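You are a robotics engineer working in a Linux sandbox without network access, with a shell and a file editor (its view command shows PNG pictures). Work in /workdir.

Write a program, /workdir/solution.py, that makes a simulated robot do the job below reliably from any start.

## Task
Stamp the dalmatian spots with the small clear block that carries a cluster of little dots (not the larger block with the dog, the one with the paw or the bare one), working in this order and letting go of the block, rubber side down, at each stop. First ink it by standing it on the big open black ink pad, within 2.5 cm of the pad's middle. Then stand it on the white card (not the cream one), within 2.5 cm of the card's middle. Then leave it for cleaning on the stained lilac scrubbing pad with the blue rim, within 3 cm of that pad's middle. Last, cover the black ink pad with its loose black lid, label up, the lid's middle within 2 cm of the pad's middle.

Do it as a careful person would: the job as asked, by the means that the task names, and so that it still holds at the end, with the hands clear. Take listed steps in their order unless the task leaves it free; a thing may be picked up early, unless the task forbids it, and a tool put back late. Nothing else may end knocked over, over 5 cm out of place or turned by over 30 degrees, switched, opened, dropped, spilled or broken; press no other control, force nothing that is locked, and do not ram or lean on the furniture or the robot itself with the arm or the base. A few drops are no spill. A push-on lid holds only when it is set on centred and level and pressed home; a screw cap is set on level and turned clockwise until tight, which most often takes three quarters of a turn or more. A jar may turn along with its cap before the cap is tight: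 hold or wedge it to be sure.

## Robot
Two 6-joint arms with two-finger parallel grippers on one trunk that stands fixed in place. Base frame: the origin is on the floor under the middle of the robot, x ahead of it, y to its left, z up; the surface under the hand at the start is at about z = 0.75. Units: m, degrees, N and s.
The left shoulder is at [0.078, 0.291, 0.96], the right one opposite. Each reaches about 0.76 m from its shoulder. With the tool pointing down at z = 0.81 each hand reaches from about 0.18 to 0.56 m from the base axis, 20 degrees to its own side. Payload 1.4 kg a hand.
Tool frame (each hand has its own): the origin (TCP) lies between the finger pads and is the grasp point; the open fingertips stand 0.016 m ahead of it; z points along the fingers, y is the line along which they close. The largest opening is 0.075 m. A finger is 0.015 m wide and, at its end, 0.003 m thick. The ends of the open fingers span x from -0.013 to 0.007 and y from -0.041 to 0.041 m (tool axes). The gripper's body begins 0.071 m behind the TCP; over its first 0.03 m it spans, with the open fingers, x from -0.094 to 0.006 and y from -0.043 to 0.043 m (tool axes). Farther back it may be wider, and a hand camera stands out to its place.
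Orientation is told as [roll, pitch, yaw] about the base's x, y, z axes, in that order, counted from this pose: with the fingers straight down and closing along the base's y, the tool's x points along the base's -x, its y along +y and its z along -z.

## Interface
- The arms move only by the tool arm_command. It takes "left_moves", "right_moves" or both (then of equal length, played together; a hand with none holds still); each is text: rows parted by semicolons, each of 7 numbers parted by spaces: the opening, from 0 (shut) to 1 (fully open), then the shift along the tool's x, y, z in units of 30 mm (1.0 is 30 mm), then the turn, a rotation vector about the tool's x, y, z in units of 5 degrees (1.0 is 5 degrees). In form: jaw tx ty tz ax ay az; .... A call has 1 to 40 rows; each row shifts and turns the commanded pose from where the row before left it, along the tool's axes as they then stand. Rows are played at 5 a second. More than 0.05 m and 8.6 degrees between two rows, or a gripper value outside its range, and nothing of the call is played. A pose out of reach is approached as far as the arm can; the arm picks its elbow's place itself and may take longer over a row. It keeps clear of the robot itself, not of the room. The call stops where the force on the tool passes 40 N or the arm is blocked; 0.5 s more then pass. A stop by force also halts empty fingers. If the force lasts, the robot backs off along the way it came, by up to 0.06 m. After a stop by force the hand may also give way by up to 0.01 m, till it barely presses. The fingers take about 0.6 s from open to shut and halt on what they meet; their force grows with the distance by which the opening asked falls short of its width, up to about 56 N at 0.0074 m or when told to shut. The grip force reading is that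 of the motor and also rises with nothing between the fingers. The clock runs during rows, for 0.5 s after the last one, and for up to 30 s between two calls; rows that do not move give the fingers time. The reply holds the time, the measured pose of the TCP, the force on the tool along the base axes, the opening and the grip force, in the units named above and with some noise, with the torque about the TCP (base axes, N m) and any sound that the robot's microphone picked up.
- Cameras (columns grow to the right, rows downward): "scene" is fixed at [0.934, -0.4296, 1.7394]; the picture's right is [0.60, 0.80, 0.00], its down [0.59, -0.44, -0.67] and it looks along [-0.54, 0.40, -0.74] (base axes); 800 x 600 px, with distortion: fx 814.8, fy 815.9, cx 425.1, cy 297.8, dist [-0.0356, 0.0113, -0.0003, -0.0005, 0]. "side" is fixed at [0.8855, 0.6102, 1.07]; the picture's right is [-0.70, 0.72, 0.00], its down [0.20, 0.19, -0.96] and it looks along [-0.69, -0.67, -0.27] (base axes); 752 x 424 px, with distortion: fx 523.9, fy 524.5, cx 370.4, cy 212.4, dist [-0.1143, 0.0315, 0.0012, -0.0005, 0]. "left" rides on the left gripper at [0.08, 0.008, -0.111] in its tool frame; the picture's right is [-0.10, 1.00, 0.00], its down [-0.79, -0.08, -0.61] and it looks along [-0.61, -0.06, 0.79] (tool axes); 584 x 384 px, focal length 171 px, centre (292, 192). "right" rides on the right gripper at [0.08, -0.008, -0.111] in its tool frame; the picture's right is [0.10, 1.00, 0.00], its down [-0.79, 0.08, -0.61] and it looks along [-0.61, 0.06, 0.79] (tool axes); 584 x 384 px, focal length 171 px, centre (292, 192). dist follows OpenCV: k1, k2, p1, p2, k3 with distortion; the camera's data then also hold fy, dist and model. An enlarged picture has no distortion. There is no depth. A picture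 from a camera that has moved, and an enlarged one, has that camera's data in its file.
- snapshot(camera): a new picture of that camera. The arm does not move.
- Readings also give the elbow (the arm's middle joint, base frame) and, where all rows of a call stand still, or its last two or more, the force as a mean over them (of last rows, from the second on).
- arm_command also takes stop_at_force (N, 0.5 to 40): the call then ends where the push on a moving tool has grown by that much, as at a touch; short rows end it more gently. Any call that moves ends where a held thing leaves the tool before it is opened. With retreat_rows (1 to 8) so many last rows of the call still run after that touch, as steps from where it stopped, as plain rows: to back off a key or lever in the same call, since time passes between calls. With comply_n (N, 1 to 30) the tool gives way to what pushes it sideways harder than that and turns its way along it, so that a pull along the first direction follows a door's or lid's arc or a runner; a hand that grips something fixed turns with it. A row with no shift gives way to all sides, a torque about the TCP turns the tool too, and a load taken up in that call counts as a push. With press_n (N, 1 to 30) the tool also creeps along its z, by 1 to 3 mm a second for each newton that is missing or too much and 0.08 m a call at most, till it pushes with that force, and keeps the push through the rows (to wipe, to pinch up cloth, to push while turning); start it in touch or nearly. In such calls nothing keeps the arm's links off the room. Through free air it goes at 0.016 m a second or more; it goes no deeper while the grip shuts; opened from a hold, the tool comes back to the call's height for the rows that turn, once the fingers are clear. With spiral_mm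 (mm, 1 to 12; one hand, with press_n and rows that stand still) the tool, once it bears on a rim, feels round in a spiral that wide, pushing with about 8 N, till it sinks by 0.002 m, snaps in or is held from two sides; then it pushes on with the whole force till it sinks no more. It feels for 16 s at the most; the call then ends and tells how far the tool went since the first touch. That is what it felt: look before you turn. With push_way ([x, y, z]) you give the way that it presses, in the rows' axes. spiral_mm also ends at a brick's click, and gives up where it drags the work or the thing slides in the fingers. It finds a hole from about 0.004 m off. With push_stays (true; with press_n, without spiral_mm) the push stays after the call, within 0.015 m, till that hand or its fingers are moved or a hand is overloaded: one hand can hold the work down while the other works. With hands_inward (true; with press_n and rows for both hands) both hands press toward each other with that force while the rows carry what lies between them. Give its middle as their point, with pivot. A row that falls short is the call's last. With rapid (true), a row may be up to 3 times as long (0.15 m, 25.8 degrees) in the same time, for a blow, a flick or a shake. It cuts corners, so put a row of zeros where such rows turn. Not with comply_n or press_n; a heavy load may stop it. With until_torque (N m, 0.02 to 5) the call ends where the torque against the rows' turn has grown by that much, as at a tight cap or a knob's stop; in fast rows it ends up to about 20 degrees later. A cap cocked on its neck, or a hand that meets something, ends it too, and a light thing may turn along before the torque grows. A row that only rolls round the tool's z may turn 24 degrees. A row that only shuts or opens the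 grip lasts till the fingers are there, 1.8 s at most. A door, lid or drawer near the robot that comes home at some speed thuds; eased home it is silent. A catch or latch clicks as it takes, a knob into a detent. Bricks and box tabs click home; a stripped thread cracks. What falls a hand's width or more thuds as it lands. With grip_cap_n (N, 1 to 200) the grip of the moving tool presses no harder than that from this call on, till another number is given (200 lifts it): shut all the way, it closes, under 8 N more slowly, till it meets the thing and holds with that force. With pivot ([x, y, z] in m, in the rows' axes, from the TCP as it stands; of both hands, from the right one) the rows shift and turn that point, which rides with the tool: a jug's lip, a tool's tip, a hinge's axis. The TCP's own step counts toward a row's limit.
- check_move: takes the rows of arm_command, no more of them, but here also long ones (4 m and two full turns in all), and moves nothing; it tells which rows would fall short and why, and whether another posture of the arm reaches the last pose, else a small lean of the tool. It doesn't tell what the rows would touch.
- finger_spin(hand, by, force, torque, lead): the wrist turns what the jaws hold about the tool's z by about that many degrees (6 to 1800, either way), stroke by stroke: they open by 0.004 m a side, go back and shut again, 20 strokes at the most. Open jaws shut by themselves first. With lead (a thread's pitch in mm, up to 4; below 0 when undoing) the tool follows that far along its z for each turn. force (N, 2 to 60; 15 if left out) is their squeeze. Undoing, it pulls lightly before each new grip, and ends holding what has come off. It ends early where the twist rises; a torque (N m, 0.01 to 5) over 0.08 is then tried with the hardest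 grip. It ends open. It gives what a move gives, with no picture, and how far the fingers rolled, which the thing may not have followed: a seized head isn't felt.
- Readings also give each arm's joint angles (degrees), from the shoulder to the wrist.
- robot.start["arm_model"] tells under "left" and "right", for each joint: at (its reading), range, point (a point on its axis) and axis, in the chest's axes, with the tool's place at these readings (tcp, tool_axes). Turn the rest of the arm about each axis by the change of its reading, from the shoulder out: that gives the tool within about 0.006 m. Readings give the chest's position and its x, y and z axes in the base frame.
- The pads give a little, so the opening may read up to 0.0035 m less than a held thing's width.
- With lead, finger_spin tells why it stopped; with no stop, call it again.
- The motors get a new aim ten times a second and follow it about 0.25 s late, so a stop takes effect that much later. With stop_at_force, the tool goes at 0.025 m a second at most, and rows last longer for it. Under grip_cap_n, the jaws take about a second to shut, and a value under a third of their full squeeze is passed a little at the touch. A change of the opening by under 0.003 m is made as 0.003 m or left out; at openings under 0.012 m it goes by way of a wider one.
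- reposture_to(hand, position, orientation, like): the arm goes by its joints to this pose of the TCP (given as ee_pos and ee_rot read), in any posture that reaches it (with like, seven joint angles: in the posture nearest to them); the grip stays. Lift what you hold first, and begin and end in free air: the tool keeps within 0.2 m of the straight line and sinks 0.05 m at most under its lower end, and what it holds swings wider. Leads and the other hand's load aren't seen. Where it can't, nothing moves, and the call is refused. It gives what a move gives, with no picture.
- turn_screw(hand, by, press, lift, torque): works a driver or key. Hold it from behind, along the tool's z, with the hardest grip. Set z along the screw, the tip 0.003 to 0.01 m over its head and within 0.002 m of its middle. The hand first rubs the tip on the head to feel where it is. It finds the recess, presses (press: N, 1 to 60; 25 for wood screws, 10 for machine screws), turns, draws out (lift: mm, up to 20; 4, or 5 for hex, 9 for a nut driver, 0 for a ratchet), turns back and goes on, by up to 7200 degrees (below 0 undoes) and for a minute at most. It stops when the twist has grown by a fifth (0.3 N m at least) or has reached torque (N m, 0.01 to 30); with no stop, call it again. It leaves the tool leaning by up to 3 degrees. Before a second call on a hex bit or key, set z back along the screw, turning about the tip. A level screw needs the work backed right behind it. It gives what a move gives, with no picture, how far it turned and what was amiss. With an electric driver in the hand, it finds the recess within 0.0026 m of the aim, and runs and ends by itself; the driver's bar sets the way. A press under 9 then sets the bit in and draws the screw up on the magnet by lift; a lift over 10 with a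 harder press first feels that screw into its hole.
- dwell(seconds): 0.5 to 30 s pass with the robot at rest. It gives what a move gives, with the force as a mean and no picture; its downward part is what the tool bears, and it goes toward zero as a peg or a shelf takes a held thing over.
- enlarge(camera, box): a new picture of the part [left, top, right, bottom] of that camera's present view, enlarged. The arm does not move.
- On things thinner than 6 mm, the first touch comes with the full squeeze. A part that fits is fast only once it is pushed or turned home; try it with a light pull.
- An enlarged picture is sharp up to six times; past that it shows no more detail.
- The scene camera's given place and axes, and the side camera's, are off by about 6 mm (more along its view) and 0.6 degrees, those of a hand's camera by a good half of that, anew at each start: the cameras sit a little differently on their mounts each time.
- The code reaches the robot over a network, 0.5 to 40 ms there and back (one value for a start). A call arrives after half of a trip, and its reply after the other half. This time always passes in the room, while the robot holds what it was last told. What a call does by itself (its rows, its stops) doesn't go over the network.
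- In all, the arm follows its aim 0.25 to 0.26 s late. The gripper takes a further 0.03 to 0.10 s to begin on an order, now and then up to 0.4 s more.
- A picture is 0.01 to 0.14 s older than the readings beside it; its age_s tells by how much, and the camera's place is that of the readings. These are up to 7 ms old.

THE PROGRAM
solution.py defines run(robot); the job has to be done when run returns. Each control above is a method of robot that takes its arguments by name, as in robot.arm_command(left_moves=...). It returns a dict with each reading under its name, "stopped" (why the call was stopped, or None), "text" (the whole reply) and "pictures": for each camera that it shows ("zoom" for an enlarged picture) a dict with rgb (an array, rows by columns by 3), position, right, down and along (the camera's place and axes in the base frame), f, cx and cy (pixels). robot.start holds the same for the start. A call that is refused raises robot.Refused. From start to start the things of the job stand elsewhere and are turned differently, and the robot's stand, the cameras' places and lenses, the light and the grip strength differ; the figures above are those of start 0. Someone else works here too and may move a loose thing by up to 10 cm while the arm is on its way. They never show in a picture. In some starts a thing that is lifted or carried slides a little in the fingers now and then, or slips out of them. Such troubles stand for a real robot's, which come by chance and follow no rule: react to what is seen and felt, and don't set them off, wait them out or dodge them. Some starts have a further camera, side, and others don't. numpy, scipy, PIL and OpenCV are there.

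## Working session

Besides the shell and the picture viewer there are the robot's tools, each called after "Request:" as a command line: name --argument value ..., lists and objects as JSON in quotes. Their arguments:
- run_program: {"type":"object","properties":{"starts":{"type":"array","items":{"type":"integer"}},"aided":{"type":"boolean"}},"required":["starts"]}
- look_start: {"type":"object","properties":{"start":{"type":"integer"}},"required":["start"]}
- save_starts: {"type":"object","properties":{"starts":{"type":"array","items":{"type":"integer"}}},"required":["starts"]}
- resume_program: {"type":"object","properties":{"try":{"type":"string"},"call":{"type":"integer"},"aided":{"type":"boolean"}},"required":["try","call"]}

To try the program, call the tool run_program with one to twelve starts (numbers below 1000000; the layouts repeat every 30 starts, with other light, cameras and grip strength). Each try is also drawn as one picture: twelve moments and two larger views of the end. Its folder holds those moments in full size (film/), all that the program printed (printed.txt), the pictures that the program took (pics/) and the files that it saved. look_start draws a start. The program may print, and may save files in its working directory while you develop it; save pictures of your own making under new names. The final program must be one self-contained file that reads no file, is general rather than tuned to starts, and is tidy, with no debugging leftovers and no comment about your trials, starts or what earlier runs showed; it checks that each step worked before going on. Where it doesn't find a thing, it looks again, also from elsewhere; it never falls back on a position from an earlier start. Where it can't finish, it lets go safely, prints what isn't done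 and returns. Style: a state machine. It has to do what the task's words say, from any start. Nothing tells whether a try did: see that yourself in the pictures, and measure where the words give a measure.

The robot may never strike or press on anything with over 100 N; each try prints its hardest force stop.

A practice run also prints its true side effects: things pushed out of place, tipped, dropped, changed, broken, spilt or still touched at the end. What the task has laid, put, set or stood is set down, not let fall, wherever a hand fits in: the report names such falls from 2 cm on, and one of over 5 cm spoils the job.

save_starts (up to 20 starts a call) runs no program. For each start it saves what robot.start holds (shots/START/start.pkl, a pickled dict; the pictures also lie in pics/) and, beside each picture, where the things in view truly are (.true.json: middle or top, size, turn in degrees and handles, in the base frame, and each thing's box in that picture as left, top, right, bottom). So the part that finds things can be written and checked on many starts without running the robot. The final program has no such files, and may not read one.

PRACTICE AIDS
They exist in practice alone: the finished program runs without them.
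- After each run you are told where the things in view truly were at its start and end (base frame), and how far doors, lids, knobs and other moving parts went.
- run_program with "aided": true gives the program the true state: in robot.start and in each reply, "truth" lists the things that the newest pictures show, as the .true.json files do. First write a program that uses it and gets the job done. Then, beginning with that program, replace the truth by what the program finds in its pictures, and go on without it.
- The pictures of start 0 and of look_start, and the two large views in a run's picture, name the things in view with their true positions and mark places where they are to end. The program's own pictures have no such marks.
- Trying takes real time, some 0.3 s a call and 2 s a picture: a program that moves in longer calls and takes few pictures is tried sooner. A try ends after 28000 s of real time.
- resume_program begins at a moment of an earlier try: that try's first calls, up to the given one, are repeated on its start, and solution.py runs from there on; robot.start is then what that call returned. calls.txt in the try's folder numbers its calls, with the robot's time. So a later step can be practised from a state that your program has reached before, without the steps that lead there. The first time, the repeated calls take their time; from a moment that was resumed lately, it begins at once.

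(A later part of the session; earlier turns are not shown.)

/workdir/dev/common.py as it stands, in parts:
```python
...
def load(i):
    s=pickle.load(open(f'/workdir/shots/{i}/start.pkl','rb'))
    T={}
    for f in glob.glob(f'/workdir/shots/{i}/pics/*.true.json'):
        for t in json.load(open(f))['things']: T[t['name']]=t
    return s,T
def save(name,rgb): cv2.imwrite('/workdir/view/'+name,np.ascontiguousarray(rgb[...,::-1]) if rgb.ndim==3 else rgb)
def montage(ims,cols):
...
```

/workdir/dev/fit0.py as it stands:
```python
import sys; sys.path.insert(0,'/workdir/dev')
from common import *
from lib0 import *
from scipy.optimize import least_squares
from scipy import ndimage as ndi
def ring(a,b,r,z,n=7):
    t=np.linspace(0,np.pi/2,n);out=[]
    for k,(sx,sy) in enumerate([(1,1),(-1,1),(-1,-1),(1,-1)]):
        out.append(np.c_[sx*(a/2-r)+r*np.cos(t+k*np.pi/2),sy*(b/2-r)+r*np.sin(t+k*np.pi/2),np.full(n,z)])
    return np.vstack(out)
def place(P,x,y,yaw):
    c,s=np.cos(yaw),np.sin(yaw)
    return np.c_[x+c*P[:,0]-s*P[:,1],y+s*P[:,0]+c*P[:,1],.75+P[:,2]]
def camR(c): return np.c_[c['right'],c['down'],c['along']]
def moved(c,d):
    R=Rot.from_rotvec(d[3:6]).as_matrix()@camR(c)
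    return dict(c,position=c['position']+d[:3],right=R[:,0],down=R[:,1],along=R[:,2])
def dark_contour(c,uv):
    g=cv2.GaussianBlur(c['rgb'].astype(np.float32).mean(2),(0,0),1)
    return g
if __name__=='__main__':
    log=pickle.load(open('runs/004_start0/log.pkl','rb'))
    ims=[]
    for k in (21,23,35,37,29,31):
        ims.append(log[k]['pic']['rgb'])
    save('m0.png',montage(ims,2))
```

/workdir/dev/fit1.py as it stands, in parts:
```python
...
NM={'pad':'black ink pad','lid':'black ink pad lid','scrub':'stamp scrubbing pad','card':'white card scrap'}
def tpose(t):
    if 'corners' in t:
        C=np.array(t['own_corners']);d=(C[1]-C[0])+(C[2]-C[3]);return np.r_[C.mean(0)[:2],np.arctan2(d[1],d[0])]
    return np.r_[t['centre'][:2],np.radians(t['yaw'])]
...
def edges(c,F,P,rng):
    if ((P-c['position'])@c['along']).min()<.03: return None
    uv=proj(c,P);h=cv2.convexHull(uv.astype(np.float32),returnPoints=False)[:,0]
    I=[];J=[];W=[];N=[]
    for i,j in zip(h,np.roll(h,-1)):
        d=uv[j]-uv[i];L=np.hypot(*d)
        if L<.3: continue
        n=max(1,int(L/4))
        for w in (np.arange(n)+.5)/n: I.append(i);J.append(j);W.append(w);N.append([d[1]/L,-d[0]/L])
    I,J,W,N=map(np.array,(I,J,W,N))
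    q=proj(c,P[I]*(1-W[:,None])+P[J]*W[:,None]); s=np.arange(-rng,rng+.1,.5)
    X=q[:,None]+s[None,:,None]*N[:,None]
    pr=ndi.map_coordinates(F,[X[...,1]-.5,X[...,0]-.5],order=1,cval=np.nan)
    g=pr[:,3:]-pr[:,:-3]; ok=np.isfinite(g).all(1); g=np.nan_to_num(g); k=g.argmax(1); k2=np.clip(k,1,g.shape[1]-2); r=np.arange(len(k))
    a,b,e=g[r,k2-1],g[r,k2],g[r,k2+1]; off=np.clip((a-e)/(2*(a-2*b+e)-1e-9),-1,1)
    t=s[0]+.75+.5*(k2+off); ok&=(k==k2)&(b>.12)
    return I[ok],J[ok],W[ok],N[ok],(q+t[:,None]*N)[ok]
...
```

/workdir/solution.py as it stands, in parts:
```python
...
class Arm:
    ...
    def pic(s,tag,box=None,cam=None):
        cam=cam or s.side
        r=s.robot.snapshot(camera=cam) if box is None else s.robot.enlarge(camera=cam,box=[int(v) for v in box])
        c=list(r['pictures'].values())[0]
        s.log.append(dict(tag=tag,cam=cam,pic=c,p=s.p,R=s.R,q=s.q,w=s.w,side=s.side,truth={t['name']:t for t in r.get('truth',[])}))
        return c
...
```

Request:
run_program --starts '[13]' --aided true

```text
start 13: the program ran to its end; ended at 16 s after 296 calls; force stops 0; side effects: none; picture: runs/006_start13/film.png
truly, at the start (base frame, m): small acrylic block middle [0.551, -0.052, 0.762], turned 15.0 degrees; black ink pad middle [0.468, -0.05, 0.757], turned -93.0 degrees; white card scrap middle [0.583, 0.11, 0.75], its own corners [[0.541, 0.165, 0.75], [0.541, 0.057, 0.75], [0.625, 0.056, 0.75], [0.625, 0.164, 0.75]], 100% lying open; stamp scrubbing pad middle [0.347, 0.29, 0.757], turned -165.0 degrees; black ink pad lid middle [0.227, -0.274, 0.755], turned -90.0 degrees; dog stamp middle [0.672, -0.002, 0.769], turned -90.0 degrees; large acrylic block middle [0.673, -0.003, 0.758], turned 90.0 degrees; bowl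 stamp middle [0.644, -0.315, 0.756], turned -90.0 degrees; stamping platform lid middle [0.545, 0.54, 0.764], turned to -0.3 degrees (shut 0.0, open 180.0); stamping platform middle [0.549, 0.54, 0.759], turned -90.0 degrees; woof word stamp middle [0.565, 0.535, 0.76], turned 90.0 degrees; stamp case lid middle [0.669, -0.315, 0.766], turned to -0.0 degrees (shut 0.0, open 178.0)
truly, at the end (base frame, m): small acrylic block middle [0.551, -0.052, 0.762], turned 15.0 degrees; black ink pad middle [0.468, -0.05, 0.757], turned -93.0 degrees; white card scrap middle [0.583, 0.11, 0.75], its own corners [[0.541, 0.165, 0.75], [0.541, 0.057, 0.75], [0.625, 0.056, 0.75], [0.625, 0.164, 0.75]], 100% lying open; stamp scrubbing pad middle [0.347, 0.29, 0.757], turned -165.0 degrees; black ink pad lid middle [0.227, -0.274, 0.755], turned -90.0 degrees; bowl stamp middle [0.644, -0.315, 0.756], turned -90.0 degrees; stamping platform lid middle [0.545, 0.54, 0.764], turned to -0.3 degrees (shut 0.0, open 180.0); stamp case lid middle [0.669, -0.315, 0.766], turned to -0.0 degrees (shut 0.0, open 178.0); stamp case middle [0.667, -0.315, 0.754], turned -90.0 degrees; stamping platform middle [0.549, 0.54, 0.759], turned -90.0 degrees; woof word stamp middle [0.565, 0.535, 0.76], turned 90.0 degrees; bone stamp middle [0.69, -0.273, 0.756], turned -90.0 degrees; stamp cleaner mister middle [0.65, -0.475, 0.799], turned -90.0 degrees; mister pump head middle [0.65, -0.475, 0.861], slid to -0.0 (shut 0.0, open 0.005); heat tool middle [0.572, -0.6, 0.775], turned -90.0 degrees; heat tool switch middle [0.583, -0.601, 0.806], slid to 0.0 (shut 0.0, open 0.014)
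truly, parts that move: stamping platform lid turns from 0 (shut) to 180 (open) degrees: -0.3 at the start, -0.3 to -0.3 on the way, -0.3 at the end; stamp case lid turns from 0 (shut) to 178 (open) degrees: -0 at the start, -0 to -0 on the way, -0 at the end; mister pump head slides from 0 (shut) to 5 (open) mm: -0 at the start, -0 to -0 on the way, -0 at the end; heat tool switch slides from 0 (shut) to 14 (open) mm: 0 at the start, 0 to 0 on the way, 0 at the end
m reaches the last pose)
-0.274 45 0 1 first bad x 0.210 right hand would fall short: row 6 (row 6: the arm would meet the robot's body; short by 0.042 m and 0.0 degrees; no clear posture reaches the last pose from here; it does with the tool turned by [-11.0, 11.0, 0.0] degrees about t
-0.15 90 0 1 first bad x 0.225 right hand would fall short: row 8 (row 8: the arm would meet the robot's body; short by 0.036 m and 0.0 degrees; no clear posture reaches the last pose from here; it does with the tool turned by [-11.0, 11.0, 0.0] degrees about t
-0.15 -90 0 1 first bad x 0.250 right hand would fall short: row 5 (row 5: joint 6 at its end (1 is at the shoulder); short by 0.007 m and 0.0 degrees; no clear posture reaches the last pose from here; it does with the tool turned by [0.0, 15.0, 0.0] degrees abo
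-0.15 90 0 0.5 first bad x 0.225 right hand would fall short: row 8 (row 8: the arm would meet the robot's body; short by 0.036 m and 0.0 degrees; no clear posture reaches the last pose from here; it does with the tool turned by [-11.0, 11.0, 0.0] degrees about t
-0.15 90 30 1 first bad x 0.225 right hand would fall short: row 8 (row 8: the arm would meet the robot's body; short by 0.044 m and 0.0 degrees; no clear posture reaches the last pose from here; it does with the tool turned by [-11.0, 9.0, 5.0] degrees about th
-0.15 90 -20 1 first bad x 0.225 right hand would fall short: row 8 (row 8: the arm would meet the robot's body; short by 0.067 m and 0.0 degrees; no clear posture reaches the last pose from here; it does with the tool turned by [-11.0, 10.0, -4.0] degrees about 
-0.15 0 0 1 first bad x 0.170 right hand would fall short: row 5, 6 (row 5: the arm would meet the robot's body; short by 0.041 m and 0.0 degrees; no clear posture reaches the last pose from here; it does with the tool turned by [-11.0, 11.0, 0.0] degrees abou
-0.15 0 -25 0 first bad x 0.175 right hand would fall short: row 5, 6 (row 5: the arm would meet the robot's body; short by 0.038 m and 0.0 degrees; another posture of the arm reaches the last pose)
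-0.15 45 0 1 first bad x 0.210 right hand would fall short: row 6 (row 6: the arm would meet the robot's body; short by 0.042 m and 0.0 degrees; no clear posture reaches the last pose from here; it does with the tool turned by [-11.0, 11.0, 0.0] degrees about t
right t 16.0 cmd [ 0.3   -0.274  0.8  ] [ 0.  0. 90.] err mm [2.2 1.6 2.7] [ 0.3 -0.6 -0.1] F [ 1.6 -1.8  2.7] w 0.0749 0.1 q [ 16.4  10.9   0.  137.3  31.3  89.9 -73.5]  []
```

```bash
cd /workdir && cut -c1-130 runs/006_start13/printed.txt; python - <<'E'
import sys; sys.path.insert(0,'/workdir/dev')
from fit1 import *
log=pickle.load(open('runs/006_start13/log.pkl','rb'))
save('m0.png',montage([log[k]['pic']['rgb'] for k in (1,3,4)],2))
E
```

```text
left t 2.0 cmd [0.3  0.36 0.97] [0. 0. 0.] err mm [ 0.3 -0.4 -2.1] [0.3 0.3 0.1] F [ 4.1 -0.5  0.6] w 0.0749 0.1 q [-11.6   4.4   
right t 3.7 cmd [ 0.33  -0.274  0.9  ] [0. 0. 0.] err mm [1.6 0.7 0.9] [-0.1  0.1 -0.3] F [0.5 1.2 0.8] w 0.0749 0.0 q [  4.8  12.
-0.274 90 0 1 first bad x 0.225 right hand would fall short: row 8 (row 8: the arm would meet the robot's body; short by 0.036 m a
-0.274 -90 0 1 first bad x 0.225 right hand would fall short: row 8 (row 8: the arm would meet the robot's body; short by 0.036 m 
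-0.274 90 0 0.5 first bad x 0.225 right hand would fall short: row 8 (row 8: the arm would meet the robot's body; short by 0.036 m
-0.274 90 30 1 first bad x 0.225 right hand would fall short: row 8 (row 8: the arm would meet the robot's body; short by 0.044 m 
-0.274 90 -20 1 first bad x 0.225 right hand would fall short: row 8 (row 8: the arm would meet the robot's body; short by 0.067 m
-0.274 0 0 1 first bad x 0.225 right hand would fall short: row 5 (row 5: the arm would meet the robot's body; short by 0.068 m an
-0.274 0 -25 0 first bad x 0.175 right hand would fall short: row 4, 5 (row 4: the arm would meet the robot's body; short by 0.038
-0.274 45 0 1 first bad x 0.210 right hand would fall short: row 6 (row 6: the arm would meet the robot's body; short by 0.042 m a
-0.15 90 0 1 first bad x 0.225 right hand would fall short: row 8 (row 8: the arm would meet the robot's body; short by 0.036 m an
-0.15 -90 0 1 first bad x 0.250 right hand would fall short: row 5 (row 5: joint 6 at its end (1 is at the shoulder); short by 0.0
-0.15 90 0 0.5 first bad x 0.225 right hand would fall short: row 8 (row 8: the arm would meet the robot's body; short by 0.036 m 
-0.15 90 30 1 first bad x 0.225 right hand would fall short: row 8 (row 8: the arm would meet the robot's body; short by 0.044 m a
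-0.15 90 -20 1 first bad x 0.225 right hand would fall short: row 8 (row 8: the arm would meet the robot's body; short by 0.067 m 
-0.15 0 0 1 first bad x 0.170 right hand would fall short: row 5, 6 (row 5: the arm would meet the robot's body; short by 0.041 m 
-0.15 0 -25 0 first bad x 0.175 right hand would fall short: row 5, 6 (row 5: the arm would meet the robot's body; short by 0.038 
-0.15 45 0 1 first bad x 0.210 right hand would fall short: row 6 (row 6: the arm would meet the robot's body; short by 0.042 m an
right t 16.0 cmd [ 0.3   -0.274  0.8  ] [ 0.  0. 90.] err mm [2.2 1.6 2.7] [ 0.3 -0.6 -0.1] F [ 1.6 -1.8  2.7] w 0.0749 0.1 q [ 16
```

View /workdir/view/m0.png

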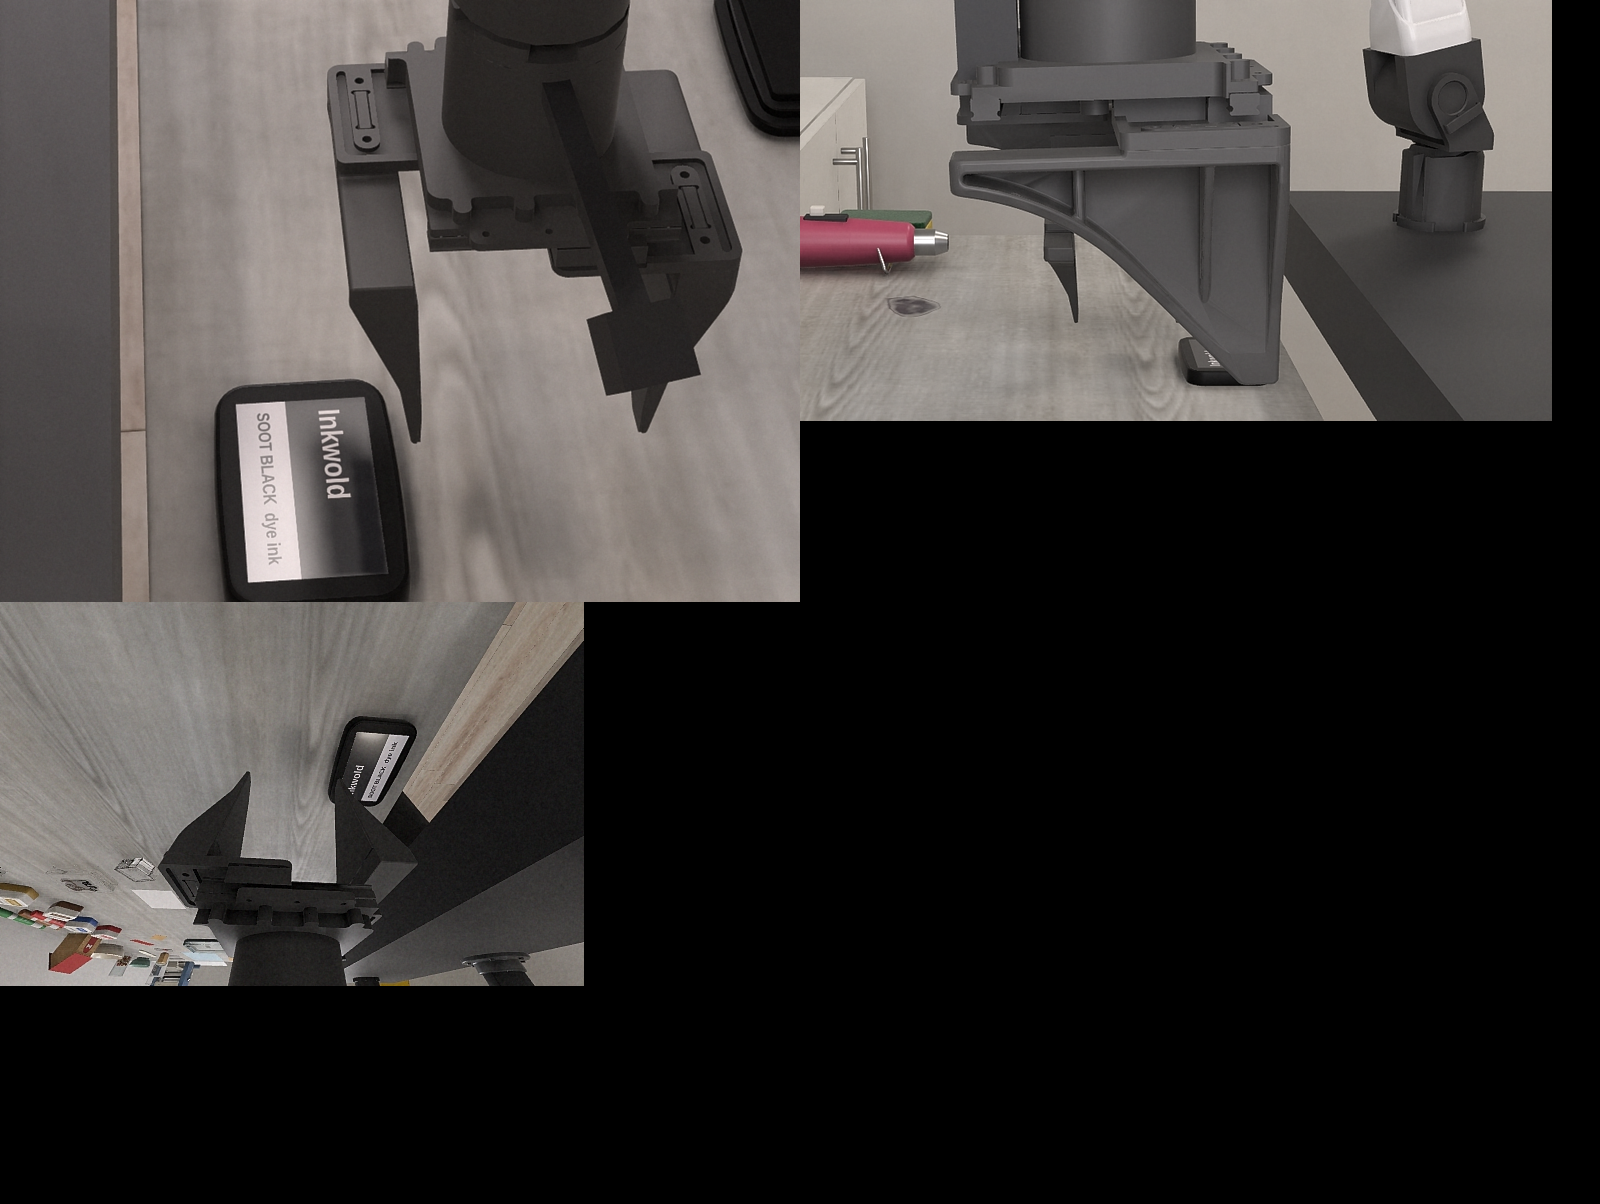

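```bash
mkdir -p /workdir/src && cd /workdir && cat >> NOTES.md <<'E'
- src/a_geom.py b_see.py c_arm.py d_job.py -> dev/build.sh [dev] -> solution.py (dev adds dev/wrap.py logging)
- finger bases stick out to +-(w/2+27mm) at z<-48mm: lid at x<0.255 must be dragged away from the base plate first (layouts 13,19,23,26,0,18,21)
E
cat > src/a_geom.py <<'E'
"""Stamp with the small dotted block (ink pad, white card, scrubbing pad), then cover the ink pad.

World keeps one Kalman filter over the things' places and the errors of cameras and arms,
Eyes feeds it from pictures, Planner picks hands and grips, and Job is the state machine.
Units are metres and radians. A station is a pose of a hand: [x, y, z, yaw, tilt], where the
fingers close level and lean by tilt toward the direction yaw.
"""
from collections import Counter, namedtuple

import cv2
import numpy as np
from scipy import ndimage
from scipy.spatial.transform import Rotation

# ---------------------------------------------------------------- the robot

TABLE = 0.75
DESK = ((0.17, 0.76), (-0.48, 0.48))
SIDES = ("left", "right")
ARM_BASE = {"left": np.array([0.06, 0.3, 0.96]), "right": np.array([0.06, -0.3, 0.96])}
SHOULDER, UPPER_ARM, FOREARM, WRIST = 0.02, 0.264, 0.2523, 0.074
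WRIST_TO_TCP = np.array([0.044, 0.0, 0.1663])
JOINT_LOW = np.radians([-140, -88, 0, -74, -70, -118])
JOINT_HIGH = np.radians([140, 118, 161, 101, 70, 118])
PLATE_FRONT, PLATE_TOP, COLUMN_RADIUS = 0.18, 0.865, 0.092
FULL_GAP = 0.075
CAMERA_PLACE = np.array([0.08, 0.0, -0.111])
UP = np.array([0.0, 0.0, 1.0])

# The edge of the fully open +y finger as the hand's camera sees it: inner root, tip, outer root.
FINGER_EDGE = 1e-3 * np.array([
    (-34.1, 37.5, -27.5), (-20.1, 37.5, -4.5), (-6.3, 37.5, 12.5), (4.7, 38.1, 16.4),
    (4.7, 41.2, 16.4), (7.8, 42.7, -6.5), (7.8, 44.1, -14.8), (7.8, 51.6, -32.5)])
FINGER_BASE = 1e-3 * np.array([
    (8, 65, -46), (8, 65, -60), (8, 65, -76), (8, 37.5, -76),
    (-94, 65, -58), (-94, 65, -76), (-94, 37.5, -58), (-60, 37.5, -50)])
PALM = 1e-3 * np.array([(x, y, z) for x in (-94, 8) for y in (-45, 45) for z in (-71, -101)])
CAMERA_BOX = CAMERA_PLACE + 1e-3 * np.array(
    [(x, y, z) for x in (-14, 16) for y in (-22, 22) for z in (-18, 12)])
# The palm in the hand's own picture, as slopes of the lines of sight (right, down).
PALM_IN_VIEW = np.array([(-0.85, 0.29), (0.85, 0.29), (0.6, 0.8), (0.45, 1.2), (-0.45, 1.2), (-0.6, 0.8)])


def turn(vector):
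    return Rotation.from_rotvec(vector).as_matrix()


def turn_between(first, second):
    """Rotation vector, in the axes of the first, that leads to the second."""
    return Rotation.from_matrix(np.swapaxes(first, -1, -2) @ second).as_rotvec()


def wrap(angle, period=2 * np.pi):
    return (angle + period / 2) % period - period / 2


def dot(a, b):
    return np.sum(a * b, axis=-1)


def heading(angle):
    return np.stack([np.cos(angle), np.sin(angle), np.zeros_like(angle)], axis=-1)


def bearing(side, place):
    return np.arctan2(place[..., 1] - ARM_BASE[side][1], place[..., 0] - ARM_BASE[side][0])


def tool_axes(stations):
    ahead, tilt = heading(stations[..., 3]), stations[..., 4, None]
    x = -ahead * np.cos(tilt) - UP * np.sin(tilt)
    z = ahead * np.sin(tilt) - UP * np.cos(tilt)
    return np.stack([x, np.cross(z, x), z], axis=-1)


def station_of(place, axes):
    return np.r_[place, np.arctan2(-axes[0, 1], axes[1, 1]), np.arcsin(-axes[2, 0])]


def joints_for(side, place, axes):
    """Joint angles for a pose of the tool, and how much farther the arm could stretch."""
    wrist = place - axes @ WRIST_TO_TCP
    swing = bearing(side, wrist)
    out, across = heading(swing), heading(swing + np.pi / 2)
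    x, z = axes[..., 0], axes[..., 2]
    pitch = np.arctan2(dot(z, out), z[..., 2]) % (2 * np.pi)
    ahead = dot(wrist - ARM_BASE[side], out) - SHOULDER - WRIST * np.sin(pitch)
    above = wrist[..., 2] - ARM_BASE[side][2] - WRIST * np.cos(pitch)
    span = np.hypot(ahead, above)
    bend = np.arccos(np.clip((span**2 - UPPER_ARM**2 - FOREARM**2) / (2 * UPPER_ARM * FOREARM), -1, 1))
    lift = np.arctan2(ahead, above) - np.arctan2(FOREARM * np.sin(bend), UPPER_ARM + FOREARM * np.cos(bend))
    unrolled = out * np.cos(pitch)[..., None] - UP * np.sin(pitch)[..., None]
    roll = np.arctan2(dot(np.cross(unrolled, x), z), dot(unrolled, x))
    joints = np.stack([swing, lift, bend, pitch - lift - bend, np.arcsin(dot(z, across)), roll], axis=-1)
    return joints, UPPER_ARM + FOREARM - span


def links_at(side, joints):
    """The arm's joints from the shoulder to the TCP as points, and the tool's axes."""
    out, across = heading(joints[..., 0]), heading(joints[..., 0] + np.pi / 2)
    pitches = np.cumsum(joints[..., 1:4], axis=-1)
    points = [ARM_BASE[side] + SHOULDER * out]
    for k, length in enumerate((UPPER_ARM, FOREARM, WRIST)):
        along = out * np.sin(pitches[..., k, None]) + UP * np.cos(pitches[..., k, None])
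        points.append(points[-1] + length * along)
    lean, roll = joints[..., 4, None], joints[..., 5, None]
    z = along * np.cos(lean) + across * np.sin(lean)
    unrolled = np.cross(across, along)
    x = unrolled * np.cos(roll) + np.cross(z, unrolled) * np.sin(roll)
    axes = np.stack([x, np.cross(z, x), z], axis=-1)
    return points + [points[-1] + axes @ WRIST_TO_TCP], axes


def droop(joints):
    """How far shoulder and wrist give under the arm's own weight, beyond their readings."""
    levers = np.sin(np.cumsum(joints[..., 1:4], axis=-1)) * [UPPER_ARM, FOREARM, WRIST + 0.04]
    give = np.zeros_like(joints)
    give[..., 1] = 0.03 * levers.sum(axis=-1)
    give[..., 3] = 0.1 * levers[..., 2]
    return give


def finger_points(gap):
    """Corner points of the two fingers, in the tool's axes."""
    finger = np.vstack([FINGER_EDGE, FINGER_BASE]) - [0, (FULL_GAP - gap) / 2, 0]
    return finger, finger * [1, -1, 1]


def tip_depth(tilt):
    """How far the fingertips reach below the TCP."""
    return np.max([x * np.sin(tilt) + z * np.cos(tilt) for x, _, z in FINGER_EDGE[2:4]], axis=0)


# ---------------------------------------------------------------- the things

def rounded_box(length, width, radius, height, bulge=0.0):
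    """A level ring of points round a box with round corners and bulging long sides."""
    a, b = length / 2, width / 2
    arc = np.linspace(0, np.pi / 2, 5)
    quarter = np.vstack([np.c_[a - radius + radius * np.cos(arc), b - radius + radius * np.sin(arc)],
                         [((a - radius) * k / 3, b) for k in (2, 1)]])
    quarter[:, 1] *= 1 - bulge / b * (quarter[:, 0] / a) ** 2
    half = np.vstack([quarter, [(0, b)], quarter[::-1] * [-1, 1]])
    ring = np.vstack([half, -half])
    return np.c_[ring, np.full(len(ring), height)]


class Shape:
    """A flat thing: an upright rim, and perhaps a smaller raised top."""

    def __init__(self, length, width, radius, rim, bulge=0.0, raised=None):
        self.half = np.array([length, width]) / 2
        self.rim = rim
        self.height = raised[3] if raised else rim
        self.foot = rounded_box(length, width, radius, 0.0, bulge)
        self.points = np.vstack([self.foot, self.foot + rim * UP] + ([rounded_box(*raised)] if raised else []))

    def distance(self, pose, places):
        """Level distance from the outline to places; below zero inside."""
        offset = places[..., :2] - pose[:2]
        c, s = np.cos(pose[2]), np.sin(pose[2])
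        beyond = np.abs(offset @ np.array([[c, -s], [s, c]])) - self.half
        return np.linalg.norm(np.maximum(beyond, 0), axis=-1) + np.minimum(beyond.max(axis=-1), 0)


SHAPES = {
    "pad": Shape(0.0993, 0.0677, 0.0123, 0.0056, 0.0022, raised=(0.0733, 0.044, 0.0036, 0.0148)),
    "lid": Shape(0.096, 0.066, 0.0117, 0.0097, 0.0021),
    "scrub": Shape(0.1267, 0.1032, 0.0124, 0.0086, raised=(0.107, 0.077, 0.006, 0.0138)),
    "card": Shape(0.1083, 0.0845, 0.0002, 0.0003),
    "block": Shape(0.042, 0.048, 0.002, 0.02),
}
OUTLINED = ("pad", "lid", "scrub", "card")
LID_SEAT = 0.0056
ACRYLIC_INDEX = 1.49
# The stamp's dots as seen from above, rubber side down: x, y, radius.
DOTS = 1e-3 * np.array([
    (1.7, 17.9, 1.77), (4.3, -1.3, 1.58), (9.2, -2.2, 1.43), (14.3, -3.4, 1.35), (0.7, -4.8, 2.18),
    (6.2, -5.8, 2.1), (11.5, -6.2, 1.92), (-4.0, -6.3, 1.39), (-7.2, -9.3, 1.97), (2.9, -9.0, 1.31),
    (-1.6, -9.7, 1.72), (10.6, -11.0, 1.67), (6.2, -11.4, 1.56), (1.6, -13.5, 2.06), (-4.4, -13.9, 2.26),
    (-9.4, -13.7, 1.59), (5.8, -15.0, 1.18), (-1.0, -17.4, 1.33), (-6.8, -17.8, 1.59)])


def placed(points, pose, level):
    """Points of a thing in the base frame, for its pose [x, y, yaw] on a surface at that level."""
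    c, s = np.cos(pose[2]), np.sin(pose[2])
    return points @ np.array([[c, s, 0], [-s, c, 0], [0, 0, 1]]) + [pose[0], pose[1], level]


# ---------------------------------------------------------------- what is known

Fit = namedtuple("Fit", "state used spread surprise")


class World:
    """A Kalman filter over the things' poses and the errors of the fixed cameras and of the arms."""

    CAMERA_ERROR = np.array([0.006] * 3 + [0.009] * 3)
    # An arm's error: joint offsets, shift of its base, and a rest that changes with the posture.
    ARM_MEAN = np.r_[0, -0.02, 0.008, 0, 0, 0, 0, 0, -0.004, np.zeros(6)]
    POSTURE_ERROR = np.array([0.0017] * 3 + [0.008] * 3)
    ARM_ERROR = np.r_[0.01, 0.009, 0.009, 0.04, 0.03, 0.04, 0.01, 0.005, 0.004, POSTURE_ERROR]
    ANYWHERE = np.array([0.2, 0.2, 2.0])

    def __init__(self):
        parts = [(name, np.zeros(6), self.CAMERA_ERROR) for name in ("scene", "side")]
        parts += [(side, self.ARM_MEAN, self.ARM_ERROR) for side in SIDES]
        parts += [(name, np.zeros(3), self.ANYWHERE) for name in SHAPES]
        ends = np.cumsum([len(mean) for _, mean, _ in parts])
        self.slot = {name: np.arange(end - len(mean), end) for (name, mean, _), end in zip(parts, ends)}
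        self.state = np.concatenate([mean for _, mean, _ in parts])
        self.cov = np.diag(np.concatenate([error for _, _, error in parts]) ** 2)
        self.known = set()
        self.ever_seen = set()

    def pose(self, name):
        return self.state[self.slot[name]]

    def apart(self, first, second):
        return np.linalg.norm(self.pose(first)[:2] - self.pose(second)[:2])

    def level(self, name, pose=None):
        """Height of the surface that the thing stands on."""
        pose = self.pose(name) if pose is None else pose
        if name == "lid" and "pad" in self.ever_seen and SHAPES["pad"].distance(self.pose("pad"), pose) < 0:
            return TABLE + LID_SEAT
        if name == "block":
            under = [SHAPES[other].height for other in OUTLINED
                     if other in self.ever_seen and SHAPES[other].distance(self.pose(other), pose) < 0]
            return TABLE + max(under, default=0.0)
        return TABLE

    def put(self, name, pose, error):
        """Forget where the thing was and take it to be at this pose."""
        slot = self.slot[name]
        self.state[slot] = pose
        self.cov[slot, :] = self.cov[:, slot] = 0
        self.cov[slot, slot] = np.square(error)

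    def arm_moved(self, side, amount):
        slot = self.slot[side][9:]
        keep = np.exp(-amount)
        self.state[slot] *= keep
        self.cov[slot, :] *= keep
        self.cov[:, slot] *= keep
        self.cov[slot, slot] += (1 - keep**2) * self.POSTURE_ERROR**2

    def true_tool(self, side, joints, state=None):
        """Where the tool really is at these joint readings."""
        error = (self.state if state is None else state)[self.slot[side]]
        points, axes = links_at(side, joints + droop(joints) + error[:6])
        return points[-1] + error[6:9] + error[9:12], turn(error[12:]) @ axes

    def readings_for(self, side, stations):
        """The joint readings at which the tool really is at these stations, and the reach to spare."""
        error = self.state[self.slot[side]]
        places = stations[..., :3] - error[6:9] - error[9:12]
        joints, spare = joints_for(side, places, turn(-error[12:]) @ tool_axes(stations))
        joints = joints - error[:6]
        return joints - droop(joints), spare

    def fit(self, misses, names, start, outlier=np.inf, weight=1.0):
        """Gauss-Newton steps on misses(state), in units of their noise, against what is known."""
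        used = np.concatenate([self.slot[name] for name in names])
        prior = np.linalg.inv(self.cov[np.ix_(used, used)])
        state = start.copy()
        nudges = 1e-5 * np.eye(len(state))[used]
        for _ in range(2):
            miss = misses(state)
            slopes = np.stack([(misses(state + nudge) - miss) / 1e-5 for nudge in nudges], axis=1)
            weighted = slopes.T * (weight / (1 + (miss / outlier) ** 2))
            spread = np.linalg.inv(prior + weighted @ slopes)
            change = spread @ weighted @ (slopes @ (state - self.state)[used] - miss)
            state[used] = self.state[used] + change
        return Fit(state, used, spread, change @ prior @ change)

    def accept(self, fit):
        before = self.cov[np.ix_(fit.used, fit.used)]
        gain = np.linalg.solve(before, self.cov[fit.used]).T
        self.state = self.state + gain @ (fit.state - self.state)[fit.used]
        self.cov = self.cov - gain @ (before - fit.spread) @ gain.T
        self.cov = (self.cov + self.cov.T) / 2

E
cat > src/b_see.py <<'E'

# ---------------------------------------------------------------- seeing

class Camera:
    """A lens at a place; the columns of axes are right, down and along."""

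    def __init__(self, picture, place, axes):
        self.place, self.axes = place, axes
        self.focal = np.array([picture["f"], picture.get("fy") or picture["f"]])
        self.centre = np.array([picture["cx"], picture["cy"]]) - 0.5
        self.dist = picture.get("dist")

    def depth(self, points):
        return (points - self.place) @ self.axes[:, 2]

    def scale(self, point):
        """Pixels to the metre at that point."""
        return self.focal[0] / max(self.depth(point), 0.02)

    def project(self, points):
        local = (points - self.place) @ self.axes
        slope = local[..., :2] / np.maximum(local[..., 2:], 0.005)
        if self.dist is not None:
            k1, k2, p1, p2, k3 = self.dist
            x, y = slope[..., :1], slope[..., 1:]
            r2 = np.minimum(x * x + y * y, 1.5)
            slope = slope * (1 + r2 * (k1 + r2 * (k2 + r2 * k3))) + np.concatenate(
                [2 * p1 * x * y + p2 * (r2 + 2 * x * x), p1 * (r2 + 2 * y * y) + 2 * p2 * x * y], axis=-1)
        return slope * self.focal + self.centre

    def through_block(self, points, top):
        """Where on the block's top face the camera sees points that lie under the acrylic."""
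        away = points[..., :2] - self.place[:2]
        far = np.linalg.norm(away, axis=-1) + 1e-9
        inside = 0.0
        for _ in range(3):
            sine = (far - inside) / np.hypot(far - inside, self.place[2] - top) / ACRYLIC_INDEX
            inside = (top - points[..., 2]) * sine / np.sqrt(1 - sine**2)
        seen = points[..., :2] - away * (inside / far)[..., None]
        return np.concatenate([seen, np.full(far.shape + (1,), top)], axis=-1)


def picture_axes(picture):
    u, _, v = np.linalg.svd(np.c_[picture["right"], picture["down"], picture["along"]])
    return u @ v


def sample(image, pixels):
    """The image's values at these pixels; zero outside it."""
    grid = np.clip(pixels, -9, 9999).astype(np.float32)
    if grid.ndim == 3:
        return cv2.remap(image, grid, None, cv2.INTER_LINEAR)
    return cv2.remap(image, grid[None], None, cv2.INTER_LINEAR)[0]


def level_grid(centre, span, cell, level):
    """Points of a level square; columns run along x and rows along y."""
    steps = cell * np.arange(-round(span / cell), round(span / cell) + 1)
    x, y = np.meshgrid(centre[0] + steps, centre[1] + steps)
    return np.dstack([x, y, np.full(x.shape, level)])


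def steepest_rise(image, pixels, normals, reach):
    """The place of the steepest rise within reach of each pixel along its normal, and its size."""
    steps = np.arange(-reach - 1, reach + 1.1, 0.5)
    profile = sample(image, pixels[:, None] + steps[:, None] * normals[:, None])
    rise = profile[:, 4:] - profile[:, :-4]
    best = rise.argmax(axis=1)
    inner = np.clip(best, 1, rise.shape[1] - 2)
    before, peak, after = (rise[np.arange(len(rise)), inner + k] for k in (-1, 0, 1))
    between = np.clip((after - before) / (2 * (2 * peak - before - after) + 1e-9), -1, 1)
    offset = steps[0] + 1 + 0.5 * (inner + between)
    return pixels + offset[:, None] * normals, np.where(best == inner, peak, 0)


def fit_mount(arm, pictures):
    """How the hand's camera sits on the tool (shift, turn), from the edges of the open fingers."""
    grey = [picture["rgb"].mean(axis=2) for picture in pictures]
    image = cv2.GaussianBlur(np.max([g / np.percentile(g, 70) for g in grey], axis=0).astype(np.float32), (0, 0), 1)
    place, axes = arm.to_tool(pictures[-1])
    share = (np.arange(6)[:, None, None] + 0.5) / 6
    way = np.diff(FINGER_EDGE, axis=0)
    points = (FINGER_EDGE[:-1] + share * way).reshape(-1, 3)
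    ways = np.tile(way, (len(share), 1))
    points, ways = np.vstack([points, points * [1, -1, 1]]), np.vstack([ways, ways * [-1, 1, -1]])

    def pixels(mount, at):
        return Camera(pictures[-1], place + mount[:3], turn(mount[3:]) @ axes).project(at)

    prior = np.diag(1 / np.array([0.003] * 3 + [0.003] * 3) ** 2)
    mount = np.zeros(6)
    for reach in (24, 18, 12, 8, 5, 4, 4):
        now = pixels(mount, points)
        along = pixels(mount, points + 0.01 * ways) - now
        normals = along[:, ::-1] * [1, -1] / np.linalg.norm(along, axis=1, keepdims=True)
        found, rise = steepest_rise(image, now, normals, reach)
        miss = dot(now - found, normals)
        slopes = np.stack([dot(pixels(mount + step, points) - now, normals) / 1e-5 for step in 1e-5 * np.eye(6)], 1)
        weighted = slopes.T * ((rise > 0.04) / (1 + (4 * miss / reach) ** 2))
        mount = np.linalg.solve(prior + weighted @ slopes, weighted @ (slopes @ mount - miss))
    return mount


class View:
    """One picture, with its camera as the filter sees it and a mask of what the robot hides."""

    def __init__(self, name, picture, world, arms):
        self.name, self.picture, self.world = name, picture, world
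        self.rgb = np.asarray(picture["rgb"], np.float32)
        self.place, self.axes = np.array(picture["position"], float), picture_axes(picture)
        self.arm = arms.get(name)
        if self.arm:
            place, axes = self.arm.to_tool(picture)
            self.place, self.axes = place + self.arm.mount[:3], turn(self.arm.mount[3:]) @ axes
            self.joints = self.arm.joints
        self.clear = np.zeros(self.rgb.shape[:2], np.float32)
        self.clear[2:-2, 2:-2] = 1
        for arm in arms.values():
            self.hide_arm(arm)

    def camera(self, state=None):
        state = self.world.state if state is None else state
        if self.arm:
            place, axes = self.world.true_tool(self.name, self.joints, state)
            return Camera(self.picture, place + axes @ self.place, axes @ self.axes)
        error = state[self.world.slot[self.name]]
        return Camera(self.picture, self.place + error[:3], turn(error[3:]) @ self.axes)

    def hide(self, pixels, margin):
        hull = cv2.convexHull(np.clip(pixels, -9999, 9999).round().astype(np.int32))
        cv2.fillConvexPoly(self.clear, hull, 0)
        cv2.polylines(self.clear, [hull], True, 0, int(np.clip(2 * margin, 1, 200)))

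    def hide_solid(self, points, margin):
        camera = self.camera()
        if camera.depth(points).min() > 0.005:
            self.hide(camera.project(points), margin * camera.scale(points.mean(axis=0)))

    def hide_arm(self, arm):
        place, axes = self.world.true_tool(arm.side, arm.joints)
        own = arm is self.arm
        solids = list(finger_points(arm.gap))
        if own:
            camera = self.camera()
            self.hide(PALM_IN_VIEW * camera.focal + camera.centre, 1)
        else:
            solids += [PALM, np.vstack([CAMERA_BOX, -WRIST_TO_TCP])]
            points = links_at(arm.side, arm.joints)[0][:-1] + [place + axes @ PALM.mean(axis=0)]
            for link in zip(points, points[1:]):
                self.hide_solid(np.array(link), 0.05)
        for solid in solids:
            self.hide_solid(place + solid @ axes.T, 0.0015 if own else 0.008)
        if arm.load is not None:
            self.hide_solid(place + arm.load @ axes.T, 0.005)

    def shows(self, pixels):
        return sample(self.clear, pixels) > 0.99

    def edge_image(self, name):
        """An image that rises by about 1 across the thing's outline, going outward."""
        grey = self.rgb.mean(axis=2)
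        if name == "card":
            image = -6 * np.log(grey + 25)
        elif name == "scrub":
            image = 5 * (self.rgb[..., 0] - self.rgb[..., 2]) / (grey + 20)
        else:
            image = np.log(grey + 25)
        return cv2.GaussianBlur(image, (0, 0), 0.8)


class OutlineFinder:
    """Finds the ink pad, the lid, the scrubbing pad or the card in a view by outline and colour."""

    CELL, DIRECTIONS = 0.002, 16
    Edges = namedtuple("Edges", "points normals found strong share")

    def __init__(self, view, name):
        self.view, self.name, self.world, self.shape = view, name, view.world, SHAPES[name]
        self.image = view.edge_image(name)

    def responses(self, grid):
        """For each direction a map of where an edge faces that way, and one of what is in sight."""
        camera = self.view.camera()
        layers = []
        for height in (0.0, self.shape.rim):
            pixels = camera.project(grid + height * UP)
            flat = cv2.GaussianBlur(sample(self.image, pixels), (0, 0), 0.8)
            slope = np.dstack([cv2.Sobel(flat, cv2.CV_32F, 1, 0), cv2.Sobel(flat, cv2.CV_32F, 0, 1)]) / 2.5
            layers.append((slope, cv2.erode(np.float32(self.view.shows(pixels)), np.ones((3, 3)))))
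        maps = []
        for normal in heading(np.arange(self.DIRECTIONS) * 2 * np.pi / self.DIRECTIONS):
            far_side = (grid - camera.place) @ normal > 0
            slope = np.where(far_side[..., None], layers[1][0], layers[0][0])
            seen = np.where(far_side, layers[1][1], layers[0][1])
            rise = slope @ np.float32(normal[:2])
            edge = np.clip(rise / 0.4, 0, 1) * (rise > 0.9 * np.linalg.norm(slope, axis=2)) * seen
            edge = cv2.GaussianBlur(cv2.dilate(edge, np.ones((5, 5))), (0, 0), 1) * seen
            maps.append(np.dstack([edge, seen])[::2, ::2])
        return maps

    def candidates(self, centre, span):
        """The poses round the centre at which the outline matches best."""
        border = int(np.hypot(*self.shape.half) / (2 * self.CELL)) + 1
        grid = level_grid(centre, span + 2 * self.CELL * border, self.CELL, TABLE)
        maps = self.responses(grid)
        places = grid[::2, ::2][border:-border, border:-border]
        size = len(places)
        ring = np.vstack([self.shape.foot, self.shape.foot[:1]])
        length = np.r_[0, np.cumsum(np.linalg.norm(np.diff(ring, axis=0), axis=1))]
        stops = np.linspace(0, length[-1], 41)
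        ring = np.stack([np.interp(stops, length, ring[:, k]) for k in range(3)], axis=1)
        yaws = np.radians(np.arange(0, 180, 7.5))
        scores = []
        for yaw in yaws:
            points = placed(ring, (0, 0, yaw), 0)[:, :2]
            way = np.diff(points, axis=0)
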